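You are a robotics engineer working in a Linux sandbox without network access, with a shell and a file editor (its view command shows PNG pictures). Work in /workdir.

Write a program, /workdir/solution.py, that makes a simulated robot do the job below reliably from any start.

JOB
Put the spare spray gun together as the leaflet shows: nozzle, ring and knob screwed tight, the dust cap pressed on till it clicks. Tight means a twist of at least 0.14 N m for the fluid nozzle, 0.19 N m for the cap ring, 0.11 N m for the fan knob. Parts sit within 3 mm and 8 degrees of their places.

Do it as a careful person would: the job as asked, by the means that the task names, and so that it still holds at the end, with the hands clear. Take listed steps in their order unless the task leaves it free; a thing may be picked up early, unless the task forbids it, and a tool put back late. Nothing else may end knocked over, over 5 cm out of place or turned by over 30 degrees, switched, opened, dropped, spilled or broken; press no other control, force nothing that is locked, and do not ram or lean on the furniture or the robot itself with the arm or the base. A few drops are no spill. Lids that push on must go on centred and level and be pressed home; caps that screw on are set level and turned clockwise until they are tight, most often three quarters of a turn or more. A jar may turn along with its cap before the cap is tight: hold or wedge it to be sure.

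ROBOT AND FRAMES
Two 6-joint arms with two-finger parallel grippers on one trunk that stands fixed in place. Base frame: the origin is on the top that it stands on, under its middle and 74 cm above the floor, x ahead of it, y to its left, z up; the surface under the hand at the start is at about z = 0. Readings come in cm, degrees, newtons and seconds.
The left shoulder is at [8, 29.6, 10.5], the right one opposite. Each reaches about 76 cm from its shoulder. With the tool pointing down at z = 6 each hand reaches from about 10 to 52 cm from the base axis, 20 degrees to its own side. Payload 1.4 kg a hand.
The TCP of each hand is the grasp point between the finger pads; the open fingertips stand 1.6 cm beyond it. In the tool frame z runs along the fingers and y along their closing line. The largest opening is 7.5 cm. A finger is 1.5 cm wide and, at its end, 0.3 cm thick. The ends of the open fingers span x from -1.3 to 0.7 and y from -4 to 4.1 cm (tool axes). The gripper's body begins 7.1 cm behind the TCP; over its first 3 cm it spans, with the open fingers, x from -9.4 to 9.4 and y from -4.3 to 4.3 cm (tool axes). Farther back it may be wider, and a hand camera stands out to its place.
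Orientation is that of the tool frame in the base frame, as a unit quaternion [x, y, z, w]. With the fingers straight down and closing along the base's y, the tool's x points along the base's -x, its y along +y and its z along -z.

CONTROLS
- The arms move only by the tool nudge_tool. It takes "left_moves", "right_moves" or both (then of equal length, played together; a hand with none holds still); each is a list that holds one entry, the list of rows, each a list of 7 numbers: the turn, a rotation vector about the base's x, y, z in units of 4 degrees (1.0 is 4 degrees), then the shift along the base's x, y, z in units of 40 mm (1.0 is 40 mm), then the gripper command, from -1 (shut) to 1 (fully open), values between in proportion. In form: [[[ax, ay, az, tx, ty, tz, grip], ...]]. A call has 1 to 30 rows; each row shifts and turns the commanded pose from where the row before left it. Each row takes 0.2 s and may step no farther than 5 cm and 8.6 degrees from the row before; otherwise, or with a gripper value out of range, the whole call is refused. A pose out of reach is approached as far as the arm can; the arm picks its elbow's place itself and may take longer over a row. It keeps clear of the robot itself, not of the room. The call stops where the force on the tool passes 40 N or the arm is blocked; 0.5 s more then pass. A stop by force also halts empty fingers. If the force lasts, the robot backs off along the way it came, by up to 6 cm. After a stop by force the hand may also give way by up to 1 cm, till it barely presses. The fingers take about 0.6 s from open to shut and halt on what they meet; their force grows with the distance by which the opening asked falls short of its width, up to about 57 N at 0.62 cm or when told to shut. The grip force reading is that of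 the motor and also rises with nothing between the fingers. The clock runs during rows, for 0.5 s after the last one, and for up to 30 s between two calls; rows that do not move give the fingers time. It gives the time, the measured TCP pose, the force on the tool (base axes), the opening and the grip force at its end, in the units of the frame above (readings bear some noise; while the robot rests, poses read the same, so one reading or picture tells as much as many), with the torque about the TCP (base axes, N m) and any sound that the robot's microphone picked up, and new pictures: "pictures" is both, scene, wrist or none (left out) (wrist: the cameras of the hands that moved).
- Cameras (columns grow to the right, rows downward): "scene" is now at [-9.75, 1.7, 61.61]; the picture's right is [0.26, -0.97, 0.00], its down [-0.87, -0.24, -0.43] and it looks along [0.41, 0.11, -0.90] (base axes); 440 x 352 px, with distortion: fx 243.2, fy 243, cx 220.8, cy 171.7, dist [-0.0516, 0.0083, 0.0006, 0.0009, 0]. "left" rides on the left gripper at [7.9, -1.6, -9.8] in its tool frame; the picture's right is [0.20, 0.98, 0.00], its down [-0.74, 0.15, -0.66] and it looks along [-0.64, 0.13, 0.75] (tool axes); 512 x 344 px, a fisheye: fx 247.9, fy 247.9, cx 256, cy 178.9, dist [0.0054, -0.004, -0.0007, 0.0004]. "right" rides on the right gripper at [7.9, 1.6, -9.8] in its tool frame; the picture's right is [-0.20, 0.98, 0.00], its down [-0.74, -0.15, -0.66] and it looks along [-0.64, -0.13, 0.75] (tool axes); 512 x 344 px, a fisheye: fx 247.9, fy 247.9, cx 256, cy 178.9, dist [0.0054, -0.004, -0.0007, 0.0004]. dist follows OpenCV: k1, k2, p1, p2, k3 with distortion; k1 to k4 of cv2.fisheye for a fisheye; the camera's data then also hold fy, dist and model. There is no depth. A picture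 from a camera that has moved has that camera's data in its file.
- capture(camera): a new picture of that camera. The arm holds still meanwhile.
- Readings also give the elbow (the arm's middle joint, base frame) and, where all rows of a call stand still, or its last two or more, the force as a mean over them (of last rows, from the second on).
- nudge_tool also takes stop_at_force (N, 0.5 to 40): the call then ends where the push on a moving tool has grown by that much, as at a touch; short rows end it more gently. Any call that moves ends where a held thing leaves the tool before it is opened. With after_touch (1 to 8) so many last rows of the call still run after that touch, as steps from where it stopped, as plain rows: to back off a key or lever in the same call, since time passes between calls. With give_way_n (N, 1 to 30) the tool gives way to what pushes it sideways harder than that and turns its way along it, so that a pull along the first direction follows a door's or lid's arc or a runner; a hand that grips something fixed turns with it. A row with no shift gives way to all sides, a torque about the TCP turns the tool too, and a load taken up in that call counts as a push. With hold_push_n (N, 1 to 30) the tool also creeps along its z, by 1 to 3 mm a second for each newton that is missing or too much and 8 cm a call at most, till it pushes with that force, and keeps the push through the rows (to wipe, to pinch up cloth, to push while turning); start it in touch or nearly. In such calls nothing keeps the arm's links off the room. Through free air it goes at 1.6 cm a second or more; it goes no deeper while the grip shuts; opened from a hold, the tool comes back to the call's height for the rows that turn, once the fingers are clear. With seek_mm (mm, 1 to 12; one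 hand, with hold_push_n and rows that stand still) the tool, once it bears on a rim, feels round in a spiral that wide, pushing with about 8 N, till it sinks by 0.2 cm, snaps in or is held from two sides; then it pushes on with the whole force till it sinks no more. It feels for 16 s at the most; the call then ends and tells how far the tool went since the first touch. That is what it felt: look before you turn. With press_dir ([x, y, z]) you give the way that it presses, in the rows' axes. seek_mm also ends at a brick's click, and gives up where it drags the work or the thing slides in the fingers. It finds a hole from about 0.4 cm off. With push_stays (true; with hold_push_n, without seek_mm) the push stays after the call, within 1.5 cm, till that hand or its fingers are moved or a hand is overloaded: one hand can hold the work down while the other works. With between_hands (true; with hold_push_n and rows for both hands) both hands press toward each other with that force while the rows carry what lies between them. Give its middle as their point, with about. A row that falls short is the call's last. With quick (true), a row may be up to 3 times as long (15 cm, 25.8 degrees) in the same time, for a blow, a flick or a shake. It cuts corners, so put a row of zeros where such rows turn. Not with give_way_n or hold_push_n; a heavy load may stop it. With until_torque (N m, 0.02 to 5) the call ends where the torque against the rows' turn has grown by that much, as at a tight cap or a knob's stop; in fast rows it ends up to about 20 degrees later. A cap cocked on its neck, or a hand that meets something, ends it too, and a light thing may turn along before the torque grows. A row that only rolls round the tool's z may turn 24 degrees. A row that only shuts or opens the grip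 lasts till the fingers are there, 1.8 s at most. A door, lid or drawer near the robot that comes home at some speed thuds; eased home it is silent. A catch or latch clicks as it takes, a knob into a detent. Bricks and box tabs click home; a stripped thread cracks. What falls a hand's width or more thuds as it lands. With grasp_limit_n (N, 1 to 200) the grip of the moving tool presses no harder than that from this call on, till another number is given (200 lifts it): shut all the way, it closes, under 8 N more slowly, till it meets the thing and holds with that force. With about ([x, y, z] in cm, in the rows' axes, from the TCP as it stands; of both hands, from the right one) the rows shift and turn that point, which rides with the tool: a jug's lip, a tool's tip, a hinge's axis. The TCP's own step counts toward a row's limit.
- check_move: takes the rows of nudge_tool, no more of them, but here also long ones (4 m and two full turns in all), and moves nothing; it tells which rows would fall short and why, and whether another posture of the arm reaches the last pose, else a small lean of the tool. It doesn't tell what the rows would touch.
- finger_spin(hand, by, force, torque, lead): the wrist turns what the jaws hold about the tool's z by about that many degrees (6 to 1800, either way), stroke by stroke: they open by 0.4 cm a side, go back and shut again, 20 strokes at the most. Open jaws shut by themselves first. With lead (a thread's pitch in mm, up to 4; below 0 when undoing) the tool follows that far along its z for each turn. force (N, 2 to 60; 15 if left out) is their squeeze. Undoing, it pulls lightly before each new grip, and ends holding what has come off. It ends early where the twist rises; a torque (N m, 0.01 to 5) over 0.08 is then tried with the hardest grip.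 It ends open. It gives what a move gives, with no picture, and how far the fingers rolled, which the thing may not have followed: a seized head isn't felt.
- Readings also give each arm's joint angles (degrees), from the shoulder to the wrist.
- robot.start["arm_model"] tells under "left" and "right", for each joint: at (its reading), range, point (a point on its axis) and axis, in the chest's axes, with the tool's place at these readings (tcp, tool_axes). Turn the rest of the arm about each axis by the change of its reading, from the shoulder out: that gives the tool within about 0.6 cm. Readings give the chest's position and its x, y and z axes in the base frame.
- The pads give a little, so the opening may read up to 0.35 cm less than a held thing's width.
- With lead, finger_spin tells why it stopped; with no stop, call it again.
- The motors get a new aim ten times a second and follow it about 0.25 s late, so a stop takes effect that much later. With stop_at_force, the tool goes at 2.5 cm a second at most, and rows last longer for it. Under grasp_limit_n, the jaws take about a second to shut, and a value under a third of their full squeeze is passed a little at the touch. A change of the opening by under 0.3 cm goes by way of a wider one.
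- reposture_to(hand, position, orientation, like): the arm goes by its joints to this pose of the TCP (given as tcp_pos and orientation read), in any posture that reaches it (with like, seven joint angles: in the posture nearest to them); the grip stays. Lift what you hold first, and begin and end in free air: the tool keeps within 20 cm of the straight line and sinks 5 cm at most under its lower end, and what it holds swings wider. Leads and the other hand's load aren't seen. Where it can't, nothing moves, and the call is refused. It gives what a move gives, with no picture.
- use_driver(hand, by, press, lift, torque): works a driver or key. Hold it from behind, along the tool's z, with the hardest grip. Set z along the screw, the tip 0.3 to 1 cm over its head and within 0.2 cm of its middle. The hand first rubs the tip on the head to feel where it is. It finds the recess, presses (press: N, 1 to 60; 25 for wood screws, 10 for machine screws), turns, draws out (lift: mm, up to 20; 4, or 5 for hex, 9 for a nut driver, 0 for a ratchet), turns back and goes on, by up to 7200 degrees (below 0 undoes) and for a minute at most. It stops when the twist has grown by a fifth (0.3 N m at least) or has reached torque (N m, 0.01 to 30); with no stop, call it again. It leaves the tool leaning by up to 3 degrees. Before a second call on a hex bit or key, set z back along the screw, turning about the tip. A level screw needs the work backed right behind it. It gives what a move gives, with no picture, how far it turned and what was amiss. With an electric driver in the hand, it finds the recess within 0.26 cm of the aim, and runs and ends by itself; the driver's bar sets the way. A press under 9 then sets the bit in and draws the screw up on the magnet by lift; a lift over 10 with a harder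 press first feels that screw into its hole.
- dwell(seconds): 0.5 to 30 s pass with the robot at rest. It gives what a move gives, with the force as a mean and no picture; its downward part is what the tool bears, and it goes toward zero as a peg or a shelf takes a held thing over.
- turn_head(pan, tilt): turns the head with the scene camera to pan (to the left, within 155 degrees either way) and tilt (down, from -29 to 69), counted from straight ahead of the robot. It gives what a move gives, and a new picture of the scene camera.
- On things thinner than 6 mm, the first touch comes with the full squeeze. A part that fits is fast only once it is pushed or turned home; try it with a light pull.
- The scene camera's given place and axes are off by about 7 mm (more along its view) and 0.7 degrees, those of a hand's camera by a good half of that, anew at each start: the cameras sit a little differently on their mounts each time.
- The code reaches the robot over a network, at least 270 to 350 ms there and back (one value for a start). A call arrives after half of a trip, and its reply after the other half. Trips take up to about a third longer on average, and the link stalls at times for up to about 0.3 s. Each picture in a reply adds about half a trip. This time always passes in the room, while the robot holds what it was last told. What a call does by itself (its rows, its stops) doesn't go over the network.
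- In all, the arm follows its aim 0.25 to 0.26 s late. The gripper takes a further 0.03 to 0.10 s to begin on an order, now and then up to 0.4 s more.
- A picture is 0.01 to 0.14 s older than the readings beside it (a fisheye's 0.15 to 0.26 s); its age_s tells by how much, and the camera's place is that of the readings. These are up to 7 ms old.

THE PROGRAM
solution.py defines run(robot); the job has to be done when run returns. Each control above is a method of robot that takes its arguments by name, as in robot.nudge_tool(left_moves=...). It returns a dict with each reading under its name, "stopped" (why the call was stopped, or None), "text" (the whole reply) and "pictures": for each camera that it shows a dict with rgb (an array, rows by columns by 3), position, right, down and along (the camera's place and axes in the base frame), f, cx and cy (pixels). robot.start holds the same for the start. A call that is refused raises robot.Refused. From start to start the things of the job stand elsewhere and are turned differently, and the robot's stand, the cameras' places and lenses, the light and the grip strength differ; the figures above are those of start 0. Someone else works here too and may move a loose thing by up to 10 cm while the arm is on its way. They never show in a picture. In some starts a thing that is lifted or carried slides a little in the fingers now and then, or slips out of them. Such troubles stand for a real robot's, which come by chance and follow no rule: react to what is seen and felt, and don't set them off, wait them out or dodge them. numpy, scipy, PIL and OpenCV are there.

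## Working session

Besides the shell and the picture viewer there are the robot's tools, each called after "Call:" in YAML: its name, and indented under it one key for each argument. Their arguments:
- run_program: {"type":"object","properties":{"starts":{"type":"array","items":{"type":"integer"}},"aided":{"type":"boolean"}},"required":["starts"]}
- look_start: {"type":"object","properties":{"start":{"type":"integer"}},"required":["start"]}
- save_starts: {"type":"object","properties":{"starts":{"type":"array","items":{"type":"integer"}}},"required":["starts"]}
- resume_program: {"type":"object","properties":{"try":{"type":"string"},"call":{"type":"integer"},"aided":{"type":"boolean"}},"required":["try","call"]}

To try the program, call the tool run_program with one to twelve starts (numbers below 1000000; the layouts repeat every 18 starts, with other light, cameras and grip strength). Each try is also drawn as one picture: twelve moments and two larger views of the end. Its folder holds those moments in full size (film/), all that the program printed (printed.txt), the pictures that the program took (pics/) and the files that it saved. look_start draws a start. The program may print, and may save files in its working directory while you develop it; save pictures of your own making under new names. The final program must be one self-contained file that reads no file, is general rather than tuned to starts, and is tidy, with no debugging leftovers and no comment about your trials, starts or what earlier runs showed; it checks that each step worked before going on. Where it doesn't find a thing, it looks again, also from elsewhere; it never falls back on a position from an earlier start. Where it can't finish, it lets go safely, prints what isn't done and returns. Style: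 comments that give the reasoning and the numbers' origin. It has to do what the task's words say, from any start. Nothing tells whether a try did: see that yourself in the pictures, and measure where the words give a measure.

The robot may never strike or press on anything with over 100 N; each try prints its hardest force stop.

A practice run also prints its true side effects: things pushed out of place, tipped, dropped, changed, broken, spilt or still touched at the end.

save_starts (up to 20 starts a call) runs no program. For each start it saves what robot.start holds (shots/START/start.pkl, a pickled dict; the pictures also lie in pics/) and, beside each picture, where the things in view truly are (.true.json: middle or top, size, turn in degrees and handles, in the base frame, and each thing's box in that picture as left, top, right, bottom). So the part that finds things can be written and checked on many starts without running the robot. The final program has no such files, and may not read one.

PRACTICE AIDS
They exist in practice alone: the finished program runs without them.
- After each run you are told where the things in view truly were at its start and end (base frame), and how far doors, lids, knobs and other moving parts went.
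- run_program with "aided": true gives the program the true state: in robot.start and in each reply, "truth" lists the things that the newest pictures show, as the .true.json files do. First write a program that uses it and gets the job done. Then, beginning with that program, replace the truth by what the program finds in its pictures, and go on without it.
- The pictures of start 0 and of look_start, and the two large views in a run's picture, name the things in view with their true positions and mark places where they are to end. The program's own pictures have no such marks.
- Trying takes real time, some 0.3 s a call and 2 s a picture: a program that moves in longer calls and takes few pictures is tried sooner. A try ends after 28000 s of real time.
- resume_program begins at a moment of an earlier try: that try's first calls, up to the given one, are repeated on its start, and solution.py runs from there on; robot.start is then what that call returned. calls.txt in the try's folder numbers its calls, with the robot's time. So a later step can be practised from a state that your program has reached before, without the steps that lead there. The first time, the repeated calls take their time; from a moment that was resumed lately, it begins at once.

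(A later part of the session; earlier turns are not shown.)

```bash
cd /workdir && cat src/i_cell.py src/f_room.py src/e_kin.py
```

```text
# ---------------------------------------------------------------- seeing the workplace

GUN_PIVOT = 13 * Z
FIXTURES = "gun", "leaflet", "pole", "plates"
STAND = [lathe([(5, 0), (5, 3)], "stand", 12, (-0.5, 0)), lathe([(2.5, 0), (2.5, 25)], "stand", 12, (-1.5, 0)),
         *(block((1.5, 10.5), (y - 11, y + 11), (0, 0.4), "stand") for y in (-30, 30))]
BOARD_ROOM = [box((-6, 6), (-3, 3), (0, 1)), pillar(0.4, (1, 2.4), (-3.1, 0)), pillar(0.4, (1, 2.4), (3.1, 0))]


def flat_distance(a, b):
    return np.linalg.norm((a - b)[..., :2], axis=-1)


class Cell:
    """The robot with all that it knows of the workplace."""

    def __init__(self, robot):
        self.robot, self.room, self.calibration = robot, Room(), Calibration()
        self.arms = left, right = [Arm(robot, side, self.room, self.calibration) for side in ("left", "right")]
        left.other, right.other = right, left
        # The head's pole stands between the arms and leans back.
        self.room.put("pole", [pillar(5, (0, 4), (-0.5, 0)), pillar(3, (0, 25), (-1.5, 0)), pillar(6, (25, 70), (-5, 0))])
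        self.room.put("plates", [box((2, 10), (y - 10.5, y + 10.5), (0, 0.4)) for y in (-30, 30)])
        self.leaflet = None
        self.places, self.sure = {}, {}     # the poses of the loose parts, and the scores with which they were seen
        self.fitted = {}                    # the poses, in the gun's frame, of the parts that are on it
        self.missed_at = {part: [] for part in PARTS}
        # The heights at which each part may rest, and its leans; they grow when it is missed or falls.
        self.levels, self.leans = {part: [part.peg] for part in PARTS}, {part: [0] for part in PARTS}

    @property
    def gun(self):
        return on_table(*self.calibration.x[:3])

    # -- keeping track

    def note(self, part, T, score=1.0):
        self.places[part], self.sure[part] = T, score
        self.room.put(part.name, part.room, T)
        if all(washer in self.places and self.places[washer][2, 3] > 1 for washer in (BAFFLE, SEAL)):
            a, b = self.places[BAFFLE][:3, 3], self.places[SEAL][:3, 3]
            if flat_distance(a, b) < 9:
                self.room.put("board", BOARD_ROOM, on_table(*(a + b)[:2] / 2, bearing(b - a)))

    def forget(self, part):
        self.places.pop(part, None)
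        self.room.things.pop(part.name, None)

    def miss(self, part, spot, fallen=False):
        """The part is not where it was thought to be."""
        self.forget(part)
        self.missed_at[part] = [*([] if fallen else self.missed_at[part][-2:]), spot]
        self.levels[part] = sorted({0, *self.levels[part]}, reverse=True)
        if fallen:
            self.leans[part] = part.falls()

    def set_fitted(self, part, T):
        """Enters a part's pose on the gun; None takes it off."""
        self.fitted = {other: place for other, place in {**self.fitted, part: T}.items() if place is not None}
        self.room.put("stack", [(place @ other.room[0][0], *other.room[0][1:]) for other, place in self.fitted.items()],
                      self.gun)

    # -- pictures

    def robot_mask(self, picture, camera, arms):
        """The pixels that these arms may hide."""
        mask = np.zeros(picture.rgb.shape[:2], np.uint8)
        for arm in arms:
            for middles, radii in arm.balls(arm.q[None]):
                seen = apply(inv(camera), middles[0])
                sizes = (1.25 * radii + 0.7) * picture.f[0] / np.linalg.norm(seen, axis=1)
                for pixel, size, depth in zip(picture.project(seen), sizes, seen[:, 2]):
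                    if depth > 3:
                        cv2.circle(mask, tuple(pixel.astype(int)), int(size * 1.15), 1, -1)
        return mask > 0

    def find_fixtures(self, picture):
        """Finds the leaflet and the gun in a picture of the scene camera."""
        hidden = self.robot_mask(picture, picture.T, self.arms)
        leaflet, likeness = find_leaflet(picture, picture.T, hidden)
        gun, support = find_gun(picture, picture.T, hidden | covered(picture, inv(picture.T) @ leaflet, [LEAFLET]))
        if likeness < 0.45 or support < 0.45:
            return False
        self.leaflet = leaflet
        self.calibration.x[:3] = *gun[:2, 3], bearing(gun[:, 0])
        self.room.put("leaflet", LEAFLET_ROOM, leaflet)
        self.room.put("gun", GUN_ROOM, gun)
        return True

    def scenery(self, arm, without=None):
        """What may hide something from this hand's camera, as (pieces, pose in the camera's frame)."""
        view = inv(arm.camera)
        things = {"hand": (fingers(round(arm.gap, 1)), inv(arm.mount)), "gun": (GUN, view @ self.gun)}
        things.update({part: (part.pieces, view @ T) for part, T in self.places.items()})
        things.update({part: (part.pieces, view @ self.gun @ T) for part, T in self.fitted.items()})
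        if arm.part:
            things[arm.part] = arm.part.pieces, inv(arm.mount) @ arm.held
        return [thing for name, thing in things.items() if name != without]

    def view(self, picture, arm=None):
        """A picture of the scene camera, or of this arm's, with all masked that is known to be no loose part."""
        camera = arm.camera if arm else picture.T
        view = inv(camera)
        scenery = [(GUN, view @ self.gun), ([LEAFLET], view @ self.leaflet), (STAND, view)]
        scenery += [(part.pieces, view @ self.gun @ T) for part, T in self.fitted.items()]
        scenery += [(fingers(round(arm.gap, 1)), inv(arm.mount))] if arm else []
        hidden = self.robot_mask(picture, camera, [arm.other] if arm else self.arms)
        for pieces, T in scenery:
            hidden |= covered(picture, T, pieces, 3 if arm else 2)
        return View(picture, camera, scenery, hidden)

    def free_spots(self, spots):
        loose = [name for name in self.room.things if name not in FIXTURES]
        return self.room.distance(spots * (1, 1, 0), ["table", *loose]) > 0.5

    def sight_fingers(self, arm, picture):
        """The blades' outline tells how the camera sits on the hand."""
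        pieces, prior, pivot = fingers(round(arm.gap, 1)), inv(arm.mount), arm.mount[:3, 3]
        dark = np.clip((90 - picture.rgb.mean(-1)) / 30, 0, 1)
        start = slide_to_edges(picture, pieces, prior, reach=20, likeness={"finger": dark})
        fit = Fit(picture, pieces, inv(arm.nominal_mount), np.full(6, 0.5), pivot=pivot, start=start, reach=8)
        noise = 2 * fit.cov + np.diag(vec(0.04, 0.04, 0.04, 0.15, 0.15, 0.15) ** 2)
        return fit.support > 0.75 and self.calibration.update(lambda: difference(inv(arm.mount), fit.T, pivot), noise)

    def sight_gun(self, arm, picture, reach=6):
        """Fits the gun in a hand's picture, within reach (px) or else somewhat farther, and corrects the calibration."""
        def expected():
            return inv(arm.camera) @ self.gun

        others = self.scenery(arm, "gun")
        for reach in (reach, 2 * reach + 6)[:1 + (reach < 20)]:
            start = expected()
            if reach > 8:
                start = slide_to_edges(picture, GUN, start, others, reach, {"brass": brass_likeness(picture)})
                start = Fit(picture, GUN, expected(), (2, 2, 2, 4, 4, 4), others, GUN_PIVOT, start, reach=9).T
            spread = vec(2, 2, 2, 4, 4, 4) if reach > 8 else vec(0.4, 0.4, 0.4, 1.2, 1.2, 1.2)
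            fit = Fit(picture, GUN, expected(), spread, others, GUN_PIVOT, start, reach=5)
            noise = fit.cov + np.diag(vec(0.01, 0.01, 0.01, 0.08, 0.08, 0.08) ** 2)
            if fit.support > 0.7 and fit.count > 80 and self.calibration.update(
                    lambda: difference(expected(), fit.T, GUN_PIVOT), noise):
                self.room.put("gun", GUN_ROOM, self.gun)
                return True
        return False

    def survey(self, view, trust=1.0):
        """Notes every loose part that a view shows better than it was seen, or clearly elsewhere."""
        for part in PARTS:
            if part in self.fitted:
                continue
            score, T = view.find(part, self.levels[part], self.free_spots, self.leans[part])
            if score < (0.55 if part is NOZZLE else 0.3):
                continue
            # Where it was missed, only a clear sight counts.
            if score * trust < 0.75 and any(flat_distance(T[:3, 3], spot) < 2.5 for spot in self.missed_at[part]):
                continue
            elsewhere = part in self.places and flat_distance(T[:3, 3], self.places[part][:3, 3]) > 3
            if part not in self.places or score * trust > self.sure[part] or (elsewhere and score > 0.85 and part is not NOZZLE):
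                self.note(part, T, score * trust)

    def sight_part(self, view, part, radius):
        """Fits a loose part from close by, within a radius (cm) of where it was seen last. Gives (score, pose)."""
        T = self.places[part]
        middle = apply(T, part.middle)
        level = min(self.levels[part], key=lambda z: abs(z - part.lowest(T)))
        spins = range(0, part.period or 1, 30)
        best = view.match(part, part.resting(T[:3, :3], vec(*middle[:2], level)), spins, min(radius, 1.3) / part.radius, True)
        if radius > 1 and (best[0] < 0.8 or len(self.leans[part]) > 1):
            near = view.find(part, self.levels[part], lambda spots: flat_distance(spots, middle) < radius, self.leans[part])
            best = max(best, near, key=lambda found: found[0])
        return best

    def sight_load(self, arm, picture):
        """Fits the part in the fingers. They fix it along their closing line, and let it slide and swivel between them."""
        part, closing, others = arm.part, arm.held[1, :3], self.scenery(arm, arm.part)
        axes = np.array([np.cross(closing, Z), closing, Z]).T
        spread = turned_spread(axes, (0.4, 0.05, 0.3, 0.5, 3, 8 if part is AIR_CAP else 0.5))
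        known = inv(arm.mount) @ arm.held

        def fitted_from(change):
            return Fit(picture, part.pieces, moved(known, change, part.middle), spread, others, part.middle, reach=5)

        fit = fitted_from(np.zeros(6))
        changes = [np.r_[0, 0, 0, Z * spin] for spin in (-60, -30, 30, 60, 90) if part is AIR_CAP]
        if fit.support < 0.85:
            changes += [np.r_[axes @ (ahead, 0, up), closing * swivel]
                        for ahead, up in ((0, 0), (0, -0.4), (0, -0.8), (0, 0.4), (0.4, 0), (-0.4, 0)) for swivel in (0, -14, 14)]
        other = max(map(fitted_from, changes), key=lambda fit: fit.evidence, default=fit)
        if other.evidence > fit.evidence + 0.05 * fit.count:
            fit = other
        if fit.support < 0.6:
            return False
        # Its distance comes from its size in the picture, to about 1 mm; while it stays put, the looks are averaged.
        change = difference(known, fit.T, part.middle)
        stayed = np.linalg.norm(change[:3]) < 0.25 and np.linalg.norm(change[3:]) < 4
        arm.held = arm.mount @ moved(known, change * (0.5 if stayed else 1), part.middle)
        return True

    def sight_fitted(self, arm, picture, part):
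        """The pose of a part that was put on the gun, in the gun's frame; None if it does not show there."""
        view, others = inv(arm.camera) @ self.gun, self.scenery(arm, part)
        yaw, yaw_spread = turn(Z * bearing(self.fitted[part][:, 0])), 8 if part.period else 0.1

        def best(starts, spread):
            return max((Fit(picture, part.pieces, view @ T, spread, others, part.middle, reach=3) for T in starts),
                       key=lambda fit: fit.evidence)

        fit = best([pose(part.axis + z * Z, yaw) for z in np.arange(part.seat, part.mouth + 0.3, 0.3)],
                   (0.04, 0.04, 0.3, 1.5, 1.5, yaw_spread))
        if fit.support < 0.95:
            # It may hang cocked on a rim. That has more freedom to fit anything, so it has to fit clearly better.
            cocked = best([pose(part.axis + (part.rest + part.mouth) / 2 * Z, turn(lean) @ yaw) for lean in circle(20, 0, 6)],
                          (0.3, 0.3, 0.3, 10, 10, 2 * yaw_spread))
            if cocked.evidence > fit.evidence + 0.09 * fit.count and lean_of(inv(view) @ cocked.T) > 9:
                fit = cocked
        return inv(view) @ fit.T if fit.support > 0.65 else None

    # -- looking round

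    def folded(self, arm):
        return np.abs(arm.q - FOLDED).max() < 5

    def fold(self, arm):
        if not self.folded(arm):
            arm.travel(FOLDED)

    def head_picture(self, pan=None):
        for arm in self.arms:
            self.fold(arm)
        reply = self.robot.capture(camera="scene") if pan is None else self.robot.turn_head(pan=pan, tilt=62)
        return Picture(reply["pictures"]["scene"])

    def look_round(self):
        """Finds the gun and the leaflet, and what parts the head sees with the arms stretched out and folded."""
        picture = Picture(self.robot.start["pictures"]["scene"])
        for pan in (None, 0, 30, -30, "nowhere else"):
            if self.leaflet is not None or self.find_fixtures(picture):
                break
            if pan == "nowhere else":
                raise Setback("the gun or the leaflet was not found")
            picture = self.head_picture(pan)
        self.survey(self.view(picture), 0.5)
        self.survey(self.view(self.head_picture()), 0.5)
        self.use(min(self.arms, key=lambda arm: flat_distance(arm.chain.base, self.gun[:3, 3])))

    def use(self, arm):
        """Makes an arm the working one. The first time, it looks at the gun, and the table round it, from five sides."""
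        self.fold(arm.other)
        if arm.calibrated:
            return
        seen, arm.opening = 0, OPEN
        out = bearing(self.gun[:3, 3] - arm.chain.base)
        for side, back, height, pitch in ((0, 11, 22, 28), (50, 9, 19, 22), (20, 16, 11, 30), (-50, 9, 19, 22),
                                          (-15, 6, 22, 35), (30, 12, 22, 30), (-30, 14, 13, 30)):
            # A gun that is far from this arm is looked at from farther off, and more from the front.
            tries = [(out + side * share, back + more) for more in range(0, 30, 3) for share in (1, 0.7, 0.4)]
            poses = np.array([pose(self.gun[:3, 3] + height * Z - turn(Z * heading) @ X * distance,
                                   hand_axes(heading, pitch)) for heading, distance in tries])
            postures, room = arm.solve(poses)
            good = (room > 3) & (arm.clearance(postures) > 3)
            if seen == 5 or not good.any():
                continue
            arm.travel(postures[good][0], margin=3)
            picture = arm.picture()
            if seen < 3:
                self.sight_fingers(arm, picture)
            seen += self.sight_gun(arm, picture, (36, 16, 10)[min(seen, 2)])
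            if seen > 1:
                self.survey(self.view(picture, arm), 0.9)
        if seen < 3:
            raise Setback(f"the {arm.side} hand's camera did not find the gun")
        arm.calibrated = True

    def lookouts(self, arm, spots):
        """Postures from which a hand can look at the table, and how well (0 to 1) each shows each spot."""
        inward = -np.sign(arm.chain.base[1])
        poses = [pose(arm.chain.base + turn(Z * out) @ X * reach + Z * height, hand_axes(out + aside, pitch))
                 for out in inward * np.arange(-50, 101, 25) for reach in (20, 30, 40) for aside in (-70, 0, 70)
                 for height, pitch in ((8, -15), (13, 10), (24, 25))]
        postures, room = arm.solve(np.array(poses))
        postures = postures[(room > 3) & (arm.clearance(postures, gap=OPEN) > 3)]
        lens, shows = Picture(self.robot.start["pictures"][arm.side]), []
        for camera in arm.tools(postures) @ arm.mount:
            view = inv(camera)
            seen = apply(view, spots)
            screens = [(fingers(OPEN), inv(arm.mount)), (GUN, view @ self.gun), ([LEAFLET], view @ self.leaflet)]
            distance = np.linalg.norm(seen, axis=1)
            in_sight = lens.inside(lens.project(seen), 25) & (first_hit(screens, unit(seen))[0] > distance)
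            shows.append(in_sight * ramp(distance, 48, 22))
        return postures, np.array(shows)

    def search(self, part):
        """Looks for a part, each time from where most shows of the spots that are still likely."""
        spots = np.c_[grid((8, 59, 2.5), (-50, 51, 2.5)), np.ones(21 * 41)]
        # Others move a thing by up to 10 cm, and most things that fall come to rest as near.
        likely = 0.02 + sum(np.exp(-(flat_distance(spots, spot) / 12) ** 4) for spot in self.missed_at[part])
        likely = likely * self.free_spots(spots)
        options = [(arm, *option) for arm in self.arms for option in zip(*self.lookouts(arm, spots))]
        for look in range(14):
            if look == 2:
                self.survey(self.view(self.head_picture()), 0.5)
            if look == 5:
                self.levels[part], self.leans[part] = sorted({part.peg, 0}), part.falls()
            if part in self.places:
                return
            # The other arm is brought out only for a much better view.
            gains = [shows @ likely * (0.6 if self.folded(arm) else 1) for arm, _, shows in options]
            arm, posture, shows = options.pop(int(np.argmax(gains)))
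            self.use(arm)
            arm.opening = OPEN
            arm.travel(posture)
            self.survey(self.view(arm.picture(), arm), 0.9)
            likely = likely * (1 - 0.75 * shows)
        if part not in self.places:
            raise Setback(f"the {part.name} was not found")


# ---------------------------------------------------------------- keeping clear

class Room:
    """The table and all that stands on it, as boxes and upright cylinders."""

    def __init__(self):
        self.things = {}

    def put(self, name, obstacles, T=np.eye(4)):
        self.things[name] = [(inv(T @ place), half, radius) for place, half, radius in obstacles]

    def distance(self, points, skip=()):
        points = points.astype(np.float32)
        best = np.full(points.shape[:-1], 99.0) if "table" in skip else points[..., 2].copy()
        for name, obstacles in self.things.items():
            for view, half, radius in obstacles if name not in skip else ():
                view = view.astype(np.float32)
                x, y, z = np.moveaxis(np.abs(points @ view[:3, :3].T + view[:3, 3]) - half.astype(np.float32), -1, 0)
                side = np.hypot(np.maximum(x, 0), np.maximum(y, 0)) + np.minimum(np.maximum(x, y), 0) - radius
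                d = np.hypot(np.maximum(side, 0), np.maximum(z, 0)) + np.minimum(np.maximum(side, z), 0)
                best = np.minimum(best, d)
        return best


# Degrees of each joint that move the hand about as far as one row may (4 cm or 8 degrees).
STRIDE = vec(5.5, 5.5, 6.5, 8, 8, 8)


def between(a, b, fineness=1.0):
    """Postures on the straight way from a to b, without a."""
    n = max(1, int(np.ceil(np.linalg.norm((b - a) / STRIDE) * fineness)))
    return np.linspace(a, b, n + 1)[1:]


def route(clearance, start, goal, low, high, margin):
    """The corners of a short way between two postures, or None: a roadmap whose edges are checked on demand.

    Near an end that is itself closer than the margin to something, the way only has to get no closer."""
    ends = np.array([start, goal])
    at_ends = np.minimum(clearance(ends), margin) - 0.2

    def free(postures):
        away = np.linalg.norm((postures[:, None] - ends) / STRIDE, axis=2)
        return clearance(postures) >= np.minimum((at_ends + 0.7 * np.maximum(away - 0.5, 0)).min(1), margin)

    if free(between(start, goal, 3)).all():
        return ends
    random = np.random.default_rng(0)
    for count, spread in ((200, 3), (500, 5), (900, 8)):
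        along = np.clip(random.uniform(-0.3, 1.3, (count, 1)), 0, 1)
        nodes = start + along * (goal - start) + random.normal(size=(count, 6)) * STRIDE * spread * random.uniform(0.2, 1, (count, 1))
        nodes = np.clip(nodes, low + 3, high - 3)
        nodes = np.vstack([ends, nodes[free(nodes)]])
        cost = np.linalg.norm((nodes[:, None] - nodes) / STRIDE, axis=2) + 1.5
        checked = set()
        for _ in range(count):
            lengths, before = dijkstra(cost, indices=0, return_predecessors=True)
            if np.isinf(lengths[1]):
                break
            path = [1]
            while path[0]:
                path.insert(0, before[path[0]])
            for i, j in zip(path, path[1:]):
                if (i, j) not in checked and not free(between(nodes[i], nodes[j], 3)).all():
                    cost[i, j] = cost[j, i] = 0
                    break
                checked.add((i, j))
            else:
                return nodes[path]
    return None


# ---------------------------------------------------------------- kinematics

def hand_axes(heading, pitch):
    """The tool's axes when it leans forward by pitch from straight down, facing that heading."""
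    return turn(Z * heading) @ turn(Y * (180 - pitch))


class Chain:
    """One arm's six joints (degrees), for many postures at once."""

    JOINTS = [0, 1, 3, 4, 5, 6]     # the third entry of the robot's lists is no joint

    def __init__(self, start, side):
        model = start["arm_model"][side]
        chest = pose(start["chest position"], np.array(start["chest axes"], float).T)
        self.at = np.array(model["at"], float)[self.JOINTS]
        self.low, self.high = np.array(model["range"], float)[self.JOINTS].T
        self.points = apply(chest, model["point"])[self.JOINTS]
        self.axes = unit(np.array(model["axis"], float)[self.JOINTS] @ chest[:3, :3].T)
        u, _, v = np.linalg.svd(np.array(model["tool_axes"], float).T)
        self.tool = chest @ pose(model["tcp"], u @ v)
        self.base = self.points[0] * (1, 1, 0)
        self.cross = np.cross(np.eye(3)[None], self.axes[:, None])

    def forward(self, q):
        """Tool poses, and each joint's point and axis."""
        a = np.radians(np.atleast_2d(q) - self.at)[..., None, None]
        turns = np.eye(3) + np.sin(a) * self.cross + (1 - np.cos(a)) * (self.cross @ self.cross)
        R, t = np.tile(np.eye(3), (len(a), 1, 1)), np.zeros((len(a), 3))
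        points, axes = [], []
        for i, (point, axis) in enumerate(zip(self.points, self.axes)):
            points.append(R @ point + t)
            axes.append(R @ axis)
            R = R @ turns[:, i]
            t = points[-1] - R @ point
        T = np.tile(np.eye(4), (len(a), 1, 1))
        T[:, :3, :3], T[:, :3, 3] = R, t
        return T @ self.tool, np.stack(points, 1), np.stack(axes, 1)

    def jacobian(self, q):
        """The tool's shift (cm) and turn (degrees) for a degree of each joint."""
        T, points, axes = self.forward(q)
        return T, np.concatenate([np.radians(np.cross(axes, T[:, None, :3, 3] - points)), axes], 2).transpose(0, 2, 1)

    def inverse(self, poses, seed=None):
        """Postures for these tool poses, and whether each was reached; the joints' ends are not heeded."""
        poses = np.asarray(poses).reshape(-1, 4, 4)
        if seed is None:
            q = np.tile(vec(0, 25, 80, 60, 90, 0), (len(poses), 1))
            wrist = poses[:, :3] @ vec(-4.4, 0, -16.5, 1)
            out = bearing((wrist - self.base).T)
            q[:, 0] = self.at[0] + self.axes[0, 2] * (out - bearing(self.points[4] - self.base))
            q[:, 5] = np.sign(self.axes[5] @ self.tool[:3, 2]) * wrap(out + 90 - bearing(poses[:, :2, 1].T))
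        else:
            q = np.broadcast_to(seed, (len(poses), 6)).astype(float)
        for _ in range(25):
            error, J = self.miss(poses, q, 0.3)
            if np.abs(error).max() < 1e-3:
                break
            Jt = J.transpose(0, 2, 1)
            step = np.linalg.solve(Jt @ J + 1e-4 * np.eye(6), Jt @ error[..., None])[..., 0]
            q = q + step * np.minimum(1, 25 / (np.abs(step).max(1, keepdims=True) + 1e-9))
        return q, np.abs(error).max(1) < 0.02

    def miss(self, poses, q, cm_per_degree):
        """By how much the postures miss the poses, and the Jacobians, with turns weighed against shifts."""
        T, J = self.jacobian(q)
        turns = Rotation.from_matrix(poses[:, :3, :3] @ T[:, :3, :3].transpose(0, 2, 1)).as_rotvec(degrees=True)
        weight = np.repeat([1, cm_per_degree], 3)
        return np.hstack([poses[:, :3, 3] - T[:, :3, 3], turns]) * weight, J * weight[:, None]

    def posture(self, joints, T):
        """The joints' readings (in steps of 0.1 degrees), refined by the finer reading of the tool's pose."""
        q = np.array(joints, float)[self.JOINTS]
        (model,), (J,) = self.jacobian(q)
        error = np.r_[T[:3, 3] - model[:3, 3], rotvec(T[:3, :3] @ model[:3, :3].T)]
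        weighted = J.T / vec(0.006, 0.006, 0.006, 0.035, 0.035, 0.035) ** 2
        return q + np.linalg.solve(weighted @ J + np.eye(6) / 0.03 ** 2, weighted @ error)

    def reach_left(self, q):
        """How much farther (cm) the wrist could get from the shoulder."""
        shoulder, elbow, wrist = np.moveaxis(self.forward(q)[1][:, 1:4], 1, 0)
        return sum(sign * np.linalg.norm(v, axis=1) for sign, v in ((1, elbow - shoulder), (1, wrist - elbow), (-1, wrist - shoulder)))

    def links(self, q):
        """The base, upper arm, forearm and wrist as rods: (one end, other end, radius)."""
        _, p, axes = self.forward(q)
        foot = np.broadcast_to(self.base, p[:, 0].shape)
        return [(foot, p[:, 1], 5.0), (p[:, 1], p[:, 2], 4.6), (p[:, 2], p[:, 3], 5.0),
                (p[:, 4] - 4 * axes[:, 4] * np.sign(((p[:, 4] - p[:, 5]) * axes[:, 4]).sum(1))[:, None], p[:, 4], 4.0)]


def rod_distance(points, a, b):
    """Distance of points (postures x points x 3) from rods (postures x 3)."""
    d, ab = points - a[:, None], (b - a)[:, None]
    t = np.clip((d * ab).sum(-1) / (ab * ab).sum(-1), 0, 1)
    return np.linalg.norm(d - t[..., None] * ab, axis=-1)
```

```bash
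cd /workdir && cat tmp/d.sh; grep -v "twist\|  shut" runs/012_start14/dbg.txt | cut -c1-220 | head -150
```

```text
#!/bin/bash
# d.sh run from to  (call numbers)
awk -v a=$2 -v b=$3 '{n=substr($1,2)+0} n>=a && n<=b' /workdir/runs/$1/dbg.txt | sed 's/  */ /g; s/\[ /[/g; s/ \]/]/g; s/fwd,side,z //; s/ centre.*//; s/stopped //' | cut -c1-${4:-190}
[5 15s]   gun True [ 0.58  0.32 -0.46  0.73  2.04 -2.53]
[7 22s]   gun True [-0.3  -0.14 -0.06  0.17 -0.35 -0.09]
[13 37s] calibrated left gun [26.   13.81 -0.03] {'ozzle': ([22.0, 3.0], 0.87), 'r cap': ([32.0, -25.0], 0.73), ' ring': ([15.0, -5.0], 0.89), 't cap': ([34.0, 8.0], 0.9), ' knob': ([29.0, 28.0], 0.9), 'affle': ([22.0, 3
[13 37s]   plan air baffle 0.96 left heading 62 pitch 20 [21.73 38.11  2.19] foot 1.79 lean 0 yaw -0
[13 37s] take air baffle
[15 45s]   look 0.99 [21.56 38.44  2.28] foot 1.88 lean 0 yaw 0 TRUE [21.2, 38.1, 2.2] foot 1.8 yaw -122.0 tilt 0
[17 47s]   look 1.00 [21.55 38.39  2.32] foot 1.92 lean 0 yaw -0 TRUE [21.2, 38.1, 2.2] foot 1.8 yaw -122.0 tilt 0
[19 49s]   look 0.97 [21.58 38.46  2.29] foot 1.89 lean 0 yaw 0 TRUE [21.2, 38.1, 2.2] foot 1.8 yaw -122.0 tilt 0
[26 60s]   load True change [ 0.    0.04  0.03 -0.09 -0.03 -0.  ] 3.39 TRUE [21.7, 38.1, 7.4] foot 6.9 yaw -122.0 tilt 1
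[28 66s]   load True change [-0.01  0.    0.03 -0.13  0.01 -0.01] fwd,side,z [ 0.17 -0.02 20.19] lean [0.19 0.11] yaw -101 F [-1.4  0.8 -2. ] gap 3.39 TRUE [25.6, 13.9, 20.6] foot 20.1 yaw 137.0 tilt 1
[30 68s]   load True change [ 0.    0.02  0.    0.06 -0.09 -0.  ] fwd,side,z [-0.18 -0.01 18.77] lean [-0.23 -0.1 ] yaw -101 F [ 1.  -2.1  2.3] gap 3.39 TRUE [25.3, 14.1, 19.1] foot 18.7 yaw 136.0 tilt 1
[33 72s]   load True change [-0.    0.    0.   -0.05 -0.03 -0.  ] fwd,side,z [ 0.08 -0.1  17.59] lean [-0.02  0.21] yaw -102 F [-0.9 -0.8  0.9] gap 3.39 TRUE [25.4, 13.9, 18.0] foot 17.5 yaw 136.0 tilt 1
[36 76s]     sink fwd,side,z [ 0.03  0.01 17.57] lean [-0.25  0.72] yaw -101 F [ 0.2 -0.9  0.5] gap 3.39
[37 78s]     sink fwd,side,z [ 0.02  0.03 16.88] lean [-0.16 -0.67] yaw -102 F [ 1.6 -0.5  1.8] gap 3.39
[38 80s]     sink fwd,side,z [ 0.02  0.07 16.07] lean [-0.44 -0.18] yaw -101 F [ 0.4  0.9 -0.9] gap 3.39
[39 82s]     sink fwd,side,z [-0.    0.02 15.38] lean [-0.11 -0.15] yaw -101 F [ 1.7 -0.5  2.1] gap 3.39
[40 84s]     sink fwd,side,z [ 0.04  0.01 15.35] lean [-0.74 -0.02] yaw -101 F [ 1.  -1.6  4.3] gap 3.39
[44 88s]   sits air baffle [ 0.    0.   15.58] foot 15.18 lean 1 yaw -101 TRUE [25.5, 14.0, 15.6] foot 15.2 yaw 137.0 tilt 0
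[44 88s] PRINT the air baffle is on
[44 88s]   plan nozzle seal 0.41 left heading -82 pitch 25 [18.41 32.83  2.  ] foot 1.80 lean 0 yaw -0
[44 88s] take nozzle seal
[46 96s]   look 0.98 [18.1  32.86  2.05] foot 1.85 lean 0 yaw 0 TRUE [17.9, 32.9, 2.0] foot 1.8 yaw -122.0 tilt 0
[48 98s]   look 1.00 [18.15 32.95  2.14] foot 1.94 lean 0 yaw 0 TRUE [17.9, 32.9, 2.0] foot 1.8 yaw -122.0 tilt 0
[50 101s]   look 0.96 [18.16 32.9   2.1 ] foot 1.90 lean 0 yaw 0 TRUE [17.9, 32.9, 2.0] foot 1.8 yaw -122.0 tilt 0
[55 109s]   load True change [0.   0.01 0.03 0.73 0.12 0.01] 1.83 TRUE [18.1, 32.8, 6.9] foot 6.7 yaw -124.0 tilt 0
[57 117s]   load True change [ 0.01 -0.03 -0.01 -0.27 -0.   -0.  ] fwd,side,z [ 0.09  0.01 20.27] lean [ 0.06 -0.47] yaw 42 F [-1.2  1.8 -3.5] gap 1.83 TRUE [25.6, 14.0, 20.4] foot 20.2 yaw -81.0 tilt 0
[59 119s]   load True change [ 0.01 -0.02 -0.01 -0.2   0.01 -0.  ] fwd,side,z [-0.05  0.03 18.63] lean [0.07 0.25] yaw 43 F [ 0.7 -1.1  1.7] gap 1.83 TRUE [25.5, 14.1, 18.8] foot 18.6 yaw -81.0 tilt 1
[61 121s]   load True change [ 0.01 -0.04 -0.02 -0.03  0.02 -0.  ] fwd,side,z [ 0.04 -0.12 17.64] lean [-0.01 -0.01] yaw 43 F [ 1.4 -0.1  2.1] gap 1.83 TRUE [25.4, 13.9, 17.8] foot 17.6 yaw -81.0 tilt 1
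[62 123s]     sink fwd,side,z [ 0.04 -0.04 17.62] lean [-0.04 -0.23] yaw 43 F [ 0.4 -0.8  0.9] gap 1.83
[63 125s]     sink fwd,side,z [ 0.06  0.01 16.83] lean [-0.23  0.01] yaw 43 F [ 1.3 -1.2  1.9] gap 1.83
[64 127s]     sink fwd,side,z [ 0.06  0.01 16.44] lean [-1.   -0.01] yaw 43 F [ 0.1 -1.4  5. ] gap 1.83
[65 128s]     sink fwd,side,z [ 0.11 -0.01 16.46] lean [-1.35  0.04] yaw 43 F [ 0.6 -0.2  4.4] gap 1.83
[69 133s]   sits nozzle seal [ 0.01  0.02 16.3 ] foot 16.10 lean 0 yaw 43 TRUE [25.5, 14.0, 16.2] foot 16.0 yaw -81.0 tilt 0
[69 133s] PRINT the nozzle seal is on
[69 133s]   plan fluid nozzle 0.13 left heading 16 pitch 45 [22.06  2.62  1.09] foot -0.01 lean 0 yaw -14
[69 133s] take fluid nozzle
[71 141s]   look 0.82 [21.83  2.61  1.17] foot 0.06 lean 0 yaw -21 TRUE [21.6, 2.9, 1.1] foot 0.0 yaw 97.0 tilt 0
[73 143s]   look 0.55 [21.96  2.62  1.17] foot 0.07 lean 0 yaw -26 TRUE [21.6, 2.9, 1.1] foot 0.0 yaw 97.0 tilt 0
[75 145s]   look 0.66 [22.05  2.67  1.12] foot 0.01 lean 0 yaw -24 TRUE [21.6, 2.9, 1.1] foot 0.0 yaw 97.0 tilt 0
[80 153s]   load True change [-0.01  0.01  0.01 -0.17  0.29 -0.  ] 1.83 TRUE [22.0, 2.7, 5.4] foot 4.3 yaw 98.0 tilt 1
[82 158s]   load True change [ 0.    0.    0.01 -0.15  0.36 -0.01] fwd,side,z [ 0.05  0.06 20.29] lean [ 0.37 -0.31] yaw -29 F [ 1.  -2.2  1. ] gap 1.83 TRUE [25.5, 14.1, 21.3] foot 20.2 yaw 91.0 tilt 1
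[84 160s]   load True change [ 0.   -0.    0.   -0.12  0.26 -0.01] fwd,side,z [-0.1   0.09 18.7 ] lean [ 0.84 -0.48] yaw -29 F [ 1.5 -1.2  1.2] gap 1.83 TRUE [25.4, 14.1, 19.7] foot 18.6 yaw 91.0 tilt 1
[87 163s]   load True change [ 0.   -0.    0.   -0.02  0.11 -0.01] fwd,side,z [ 0.01 -0.05 17.62] lean [ 0.19 -0.26] yaw -30 F [ 0.2 -3.3  2.8] gap 1.83 TRUE [25.5, 14.0, 18.7] foot 17.6 yaw 91.0 tilt 1
[87 163s]     sink fwd,side,z [ 0.01 -0.05 17.62] lean [ 0.19 -0.26] yaw -30 F [ 0.2 -3.3  2.8] gap 1.83
[88 166s]     sink fwd,side,z [ 0.02  0.03 16.73] lean [-0.08 -0.11] yaw -29 F [ 2.  -0.9  1.7] gap 1.83
[89 167s]     sink fwd,side,z [ 0.02  0.03 16.71] lean [-0.45  0.26] yaw -29 F [ 0.  -0.4  4.8] gap 1.83
[94 178s]   sits fluid nozzle [-0.01  0.01 17.84] foot 16.73 lean 1 yaw -119 TRUE [25.5, 14.0, 17.8] foot 16.7 yaw 1.0 tilt 0
[100 190s] regrip fluid nozzle left pitch -30 [ 18. -91.] gap 1.83
[158 355s]   sits fluid nozzle [ 0.    0.01 17.57] foot 16.47 lean 1 yaw -52 TRUE [25.5, 14.0, 17.5] foot 16.4 yaw 68.0 tilt 0
[158 355s] PRINT the fluid nozzle is on
[158 355s]   plan air cap 0.25 right heading -25 pitch 40 [ 32.16 -25.46   1.77] foot -0.03 lean 0 yaw -5
[161 365s]   gun True [-0.32  0.19  0.11  1.27  2.81 -0.92]
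[169 383s] calibrated right gun [25.79 13.82 -0.33] {'r cap': ([32.0, -25.0], 0.73), ' ring': ([15.0, -5.0], 0.89), 't cap': ([34.0, 8.0], 0.9), ' knob': ([29.0, 28.0], 0.9)}
[169 383s]   plan air cap 0.28 right heading -30 pitch 40 [ 32.16 -25.46   1.77] foot -0.03 lean 0 yaw -5
[169 383s] take air cap
[171 390s]   look 0.98 [ 32.06 -25.59   1.76] foot -0.04 lean 0 yaw 30 TRUE [31.8, -24.9, 1.8] foot 0.0 yaw -149.0 tilt 0
[173 392s]   look 1.00 [ 32.03 -25.62   1.82] foot 0.02 lean 0 yaw 29 TRUE [31.8, -24.9, 1.8] foot 0.0 yaw -149.0 tilt 0
[175 395s]   look 0.99 [ 31.99 -25.57   1.85] foot 0.05 lean 0 yaw 29 TRUE [31.8, -24.9, 1.8] foot 0.0 yaw -149.0 tilt 0
[179 401s]   load True change [-0.03  0.01  0.02  0.3   0.18  0.03] 2.96 TRUE [31.8, -25.0, 6.7] foot 4.9 yaw -149.0 tilt 0
[181 408s]   gun True [-0.15  0.08  0.06  0.14 -0.03  0.23]
[181 408s]   load True change [-0.01  0.01  0.01  0.28  0.11  0.28] fwd,side,z [ 0.06 -0.47 20.72] lean [0.11 0.15] yaw 92 F [-0.5 -3.  -1. ] gap 2.96 TRUE [25.8, 13.7, 22.4] foot 20.6 yaw -87.0 tilt 1
[183 411s]   load True change [-0.01  0.01  0.01 -0.01 -0.    0.01] fwd,side,z [-0.05  0.28 18.42] lean [0.67 0.43] yaw 92 F [1.6 4.8 2.4] gap 2.96 TRUE [25.3, 14.3, 20.2] foot 18.3 yaw -87.0 tilt 1
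[190 419s]   load True change [ 0.   -0.    0.   -0.07 -0.04  0.26] fwd,side,z [-0.1   0.06 17.89] lean [ 0.18 -0.05] yaw 92 F [0.6 5.  2.5] gap 2.96 TRUE [25.3, 14.0, 19.7] foot 17.8 yaw -87.0 tilt 1
[191 421s]     sink fwd,side,z [-0.01 -0.02 17.9 ] lean [ 0.11 -0.08] yaw 92 F [-0.1  3.1  1.6] gap 2.96
[192 423s]     sink fwd,side,z [ 0.05  0.06 17.12] lean [-0.25 -0.07] yaw 91 F [1.2 3.7 1.5] gap 2.96
[193 425s]     sink fwd,side,z [ 0.07  0.02 16.38] lean [-0.09  0.19] yaw 91 F [0.6 3.8 3. ] gap 2.96
[194 427s]     sink fwd,side,z [ 0.03 -0.06 16.06] lean [-0.1   0.04] yaw 91 F [0.2 4.2 3.7] gap 2.96
[198 431s]   sits air cap [ 0.03 -0.01 17.82] foot 16.02 lean 0 yaw 91 TRUE [25.5, 14.0, 17.8] foot 16.0 yaw -88.0 tilt 1
[198 431s] PRINT the air cap is on
[198 431s]   plan cap ring 0.59 left heading -90 pitch 30 [15.19 -5.08  1.26] foot -0.15 lean 0 yaw 0
[199 438s] take cap ring
[201 444s]   look 0.99 [14.56 -4.99  1.38] foot -0.03 lean 0 yaw 0 TRUE [14.7, -4.7, 1.4] foot 0.0 yaw 160.0 tilt 0
[203 446s]   look 1.00 [14.54 -4.95  1.4 ] foot -0.01 lean 0 yaw 0 TRUE [14.7, -4.7, 1.4] foot 0.0 yaw 160.0 tilt 0
[205 448s]   look 0.97 [14.76 -4.84  1.46] foot 0.05 lean 0 yaw -0 TRUE [14.7, -4.7, 1.4] foot 0.0 yaw 160.0 tilt 0
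[212 459s]   load True change [ 0.01 -0.01  0.02 -0.05  0.06 -0.  ] 4.64 TRUE [14.8, -4.9, 6.4] foot 4.9 yaw 160.0 tilt 1
[214 465s]   load True change [0.   0.   0.01 0.19 0.08 0.01] fwd,side,z [-0.19 -0.23 21.56] lean [0.57 0.64] yaw 101 F [ 0.7 -0.4  0.7] gap 4.64 TRUE [25.3, 13.7, 23.0] foot 21.5 yaw -99.0 tilt 0
[216 467s]   load True change [ 0.01 -0.    0.    0.03 -0.02 -0.  ] fwd,side,z [ 0.04 -0.04 19.95] lean [0.05 0.2 ] yaw 102 F [ 0.8 -1.3  1.6] gap 4.64 TRUE [25.5, 14.0, 21.3] foot 19.9 yaw -98.0 tilt 1
[218 470s]   load True change [ 0.   -0.    0.   -0.    0.04  0.  ] fwd,side,z [ 0.01  0.02 17.74] lean [-0.11  0.31] yaw 102 F [ 1.9 -0.9  1.8] gap 4.64 TRUE [25.5, 14.0, 19.1] foot 17.7 yaw -98.0 tilt 1
[218 470s]     sink fwd,side,z [ 0.01  0.02 17.74] lean [-0.11  0.31] yaw 102 F [ 1.9 -0.9  1.8] gap 4.64
[219 472s]     sink fwd,side,z [ 0.02 -0.05 16.88] lean [0.02 0.01] yaw 102 F [ 0.8 -2.3  1.3] gap 4.64
[220 474s]     sink fwd,side,z [-0.02  0.01 16.01] lean [ 0.09 -0.06] yaw 102 F [ 1.  -2.7  1.7] gap 4.64
[221 476s]     sink fwd,side,z [-0.05  0.07 15.18] lean [ 0.06 -0.03] yaw 102 F [ 1.2 -2.1  1.6] gap 4.64
[222 478s]     sink fwd,side,z [-0.02  0.02 14.53] lean [-0.1   0.21] yaw 102 F [ 2.1 -2.4  4. ] gap 4.64
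[223 480s]     sink fwd,side,z [ 0.01  0.02 14.52] lean [-0.33  0.12] yaw 101 F [0.6 0.1 5.1] gap 4.64
[228 489s]   sits cap ring [ 0.   -0.02 15.89] foot 14.48 lean 0 yaw 13 TRUE [25.5, 14.0, 15.9] foot 14.5 yaw 175.0 tilt 0
[235 504s] regrip cap ring left pitch -30 [  23. -101.] gap 4.72
[268 622s]   sits cap ring [ 0.03  0.01 15.43] foot 14.02 lean 0 yaw 89 TRUE [25.5, 14.0, 15.4] foot 14.0 yaw -98.0 tilt 0
[268 622s] PRINT the cap ring is on
[268 622s]   plan dust cap 0.2 right heading 118 pitch 45 [34.36  7.57  1.67] foot -0.06 lean 0 yaw -0
[269 627s] take dust cap
[271 633s]   look 0.97 [33.89  7.65  1.83] foot 0.11 lean 0 yaw 0 TRUE [33.9, 7.8, 1.7] foot 0.0 yaw 91.0 tilt 0
[273 636s]   look 0.75 [33.92  7.62  1.88] foot 0.16 lean 1 yaw 0 TRUE [33.9, 7.8, 1.7] foot 0.0 yaw 91.0 tilt 0
[275 638s]   look 0.70 [33.95  7.6   1.83] foot 0.11 lean 0 yaw 0 TRUE [33.9, 7.8, 1.7] foot 0.0 yaw 91.0 tilt 0
[282 648s]   load True change [ 0.01 -0.06  0.03 -0.34 -0.01 -0.  ] 3.63 TRUE [34.0, 7.9, 5.4] foot 3.6 yaw 92.0 tilt 1
[284 654s]   gun False [-0.  0. -0.  0.  0.  0.]
[284 654s]   load True change [-0.01  0.05 -0.01 -0.02  0.1   0.01] fwd,side,z [-0.3   0.12 22.03] lean [-0.67 -0.47] yaw -53 F [-0.7 -3.  -3.2] gap 3.63 TRUE [25.3, 13.7, 23.6] foot 21.9 yaw 39.0 tilt 1
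[286 657s]   gun False [-0.  0. -0.  0.  0.  0.]
[286 657s]   load True change [-0.01  0.03 -0.01  0.18  0.22  0.01] fwd,side,z [-0.02  0.07 19.71] lean [ 0.17 -0.03] yaw -52 F [-0.2 -0.6 -1.6] gap 3.63 TRUE [25.4, 14.0, 21.3] foot 19.5 yaw 39.0 tilt 1
[291 664s]     sink fwd,side,z [-0.08  0.03 19.79] lean [-0.46  0.01] yaw -53 F [0.7 0.8 0.3] gap 3.63
[292 666s]     sink fwd,side,z [ 0.17  0.16 19.67] lean [-1.05 -0.24] yaw -52 F [1.8 3.  3.4] gap 3.63
[293 669s]     sink fwd,side,z [ 0.08  0.11 19.31] lean [-0.62 -0.15] yaw -52 F [-1.9 -5.2 -5. ] gap 3.63
[294 671s]     sink fwd,side,z [ 0.07  0.1  18.77] lean [-0.35 -0.18] yaw -52 F [1.6 1.4 1.2] gap 3.63
[295 673s]     sink fwd,side,z [ 0.12  0.15 18.55] lean [-0.65 -0.09] yaw -52 F [2.1 3.  2.7] gap 3.63
[296 677s]     sink fwd,side,z [ 0.12  0.07 18.49] lean [-1.03 -0.06] yaw -52 F [-1.1 -2.6 -2.2] gap 3.63
[297 680s]     sink fwd,side,z [ 0.1   0.04 18.29] lean [-0.78 -0.03] yaw -52 F [-0.8 -4.3 -3.6] gap 3.63
[298 684s]     sink fwd,side,z [ 0.08  0.17 18.2 ] lean [-1.06 -0.01] yaw -52 F [-0.2 -4.7 -2.5] gap 3.63
[299 688s]     sink fwd,side,z [ 0.13  0.09 18.08] lean [-1.2 -0.1] yaw -52 F [-0.8 -4.4 -2.7] gap 3.63
[300 691s]     sink fwd,side,z [ 0.13  0.11 17.98] lean [-0.93 -0.07] yaw -52 F [-0.4 -3.4 -2.3] gap 3.63
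[300 691s] PRINT the dust cap caught 0.9 cm over its place
[304 697s]   gun False [-0.  0. -0.  0.  0.  0.]
[304 697s]   load True change [-0.    0.02 -0.   -0.05  0.02  0.01] fwd,side,z [ 0.12  0.08 21.69] lean [-0.15 -0.32] yaw -52 F [-1.9 -3.8 -3.1] gap 3.63 TRUE [25.5, 14.1, 23.3] foot 21.6 yaw 39.0 tilt 0
[306 699s]   gun False [-0.  0. -0.  0.  0.  0.]
[306 699s]   load True change [-0.    0.01 -0.01  0.23  0.22  0.01] fwd,side,z [ 0.03 -0.   19.59] lean [0.44 0.31] yaw -52 F [2.  3.4 2.1] gap 3.63 TRUE [25.5, 14.0, 21.1] foot 19.3 yaw 39.0 tilt 2
[311 706s]     sink fwd,side,z [-0.06  0.01 19.88] lean [-0.62  0.48] yaw -52 F [1.2 1.9 0.1] gap 3.63
[312 708s]     sink fwd,side,z [-0.05  0.15 19.71] lean [-0.34 -0.51] yaw -53 F [0.4 1.4 1.3] gap 3.63
[313 712s]     sink fwd,side,z [ 0.14  0.11 19.51] lean [-0.63 -0.36] yaw -53 F [-1.5 -2.6 -3. ] gap 3.63
[314 716s]     sink fwd,side,z [ 0.04  0.14 19.24] lean [-0.41 -0.41] yaw -52 F [-1.6 -3.7 -2.1] gap 3.63
[315 718s]     sink fwd,side,z [ 0.14  0.04 18.76] lean [-0.35 -0.  ] yaw -52 F [2.4 5.9 4.6] gap 3.63
[316 719s]     sink fwd,side,z [ 0.12  0.08 18.46] lean [-0.38 -0.3 ] yaw -53 F [1.8 4.4 3.8] gap 3.63
[317 721s]     sink fwd,side,z [ 0.15  0.04 18.45] lean [-0.54 -0.03] yaw -52 F [1.9 3.6 2.9] gap 3.63
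[318 725s]     sink fwd,side,z [ 0.11  0.11 18.1 ] lean [-0.21 -0.28] yaw -52 F [ 0.2 -3.6 -2.1] gap 3.63
[319 727s]     sink fwd,side,z [ 0.1   0.08 17.46] lean [-0.   -0.14] yaw -52 F [1.6 3.3 1.6] gap 3.63
[320 729s]     sink fwd,side,z [ 0.11  0.1  17.15] lean [-0.44 -0.22] yaw -52 F [2.2 4.2 3.6] gap 3.63
[324 733s]   gun False [-0.  0. -0.  0.  0.  0.]
[324 733s]   sits dust cap [-0.08  0.01 18.8 ] foot 17.08 lean 1 yaw -52 TRUE [25.5, 14.0, 18.7] foot 17.0 yaw 39.0 tilt 0
[333 751s] regrip dust cap left pitch -35 [ 13. -91.] gap 3.59
[340 760s]   sits dust cap [-0.03  0.02 18.68] foot 16.95 lean 0 yaw -52 TRUE [25.5, 14.0, 18.6] foot 16.9 yaw 39.0 tilt 0
[340 760s]   sounds ['snap', '']
[340 760s] PRINT the dust cap is on
[340 760s]   plan fan knob 0.84 left heading -4 pitch 10 [29.1  28.31  1.09] foot -0.02 lean 0 yaw -0
[340 760s] take fan knob
[342 766s]   look 0.91 [29.04 28.62  0.84] foot -0.27 lean 0 yaw 0 TRUE [28.5, 28.4, 1.1] foot 0.0 yaw -122.0 tilt 0
[344 768s]   look 0.97 [28.96 28.58  1.03] foot -0.08 lean 0 yaw 0 TRUE [28.5, 28.4, 1.1] foot 0.0 yaw -122.0 tilt 0
[346 770s]   look 0.97 [28.92 28.51  1.09] foot -0.01 lean 0 yaw 0 TRUE [28.5, 28.4, 1.1] foot 0.0 yaw -122.0 tilt 0
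[350 776s]   load True change [ 0.02  0.   -0.    0.05  0.48 -0.  ] 2.3 TRUE [28.5, 28.3, 5.7] foot 4.6 yaw -122.0 tilt 0
[352 782s]   load True change [0.01 0.   0.   0.03 0.4  0.  ] fwd,side,z [-0.19  0.22 15.43] lean [ 0.31 -0.58] yaw -54 F [-1.5  2.1 -2.7] gap 2.3 TRUE [25.6, 7.7, 16.5] foot 15.4 yaw -176.0 tilt 1
[354 785s]   load True change [ 0.01  0.   -0.    0.03  0.49  0.  ] fwd,side,z [-0.14 -0.12 13.29] lean [0.73 0.19] yaw -54 F [ 2.4 -2.2  2.1] gap 2.3 TRUE [25.3, 7.5, 14.4] foot 13.3 yaw -176.0 tilt 1
[355 786s]     sink fwd,side,z [ 0.03  0.   13.51] lean [-0.2  -0.22] yaw -55 F [ 0.8 -1.8 -0.3] gap 2.3
[356 788s]     sink fwd,side,z [-0.    0.04 12.8 ] lean [-0.11  0.21] yaw -54 F [ 2.2 -3.5  1.3] gap 2.3
[357 790s]     sink fwd,side,z [ 0.09 -0.01 12.56] lean [-0.42 -0.03] yaw -54 F [ 2.9 -2.5  2.6] gap 2.3
[362 799s]   gun False [ 0.  0. -0.  0.  0.  0.]
[362 799s]   sits fan knob [-0.08 -6.6  13.68] foot 12.58 lean 0 yaw -124 TRUE [25.5, 7.4, 13.7] foot 12.6 yaw 115.0 tilt 0
[365 812s]   gun True [-0.22  0.04 -0.05 -0.15  0.13  0.26]
[371 820s] regrip fan knob right pitch -35 [124.   5.] gap 2.3
[445 1088s]   sits fan knob [-0.01 -6.62 13.14] foot 12.04 lean 1 yaw -81 TRUE [25.5, 7.4, 13.1] foot 12.0 yaw -176.0 tilt 0
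[445 1088s] PRINT the fan knob is on
[446 1094s] PRINT the gun is put together
[446 1094s] end
```

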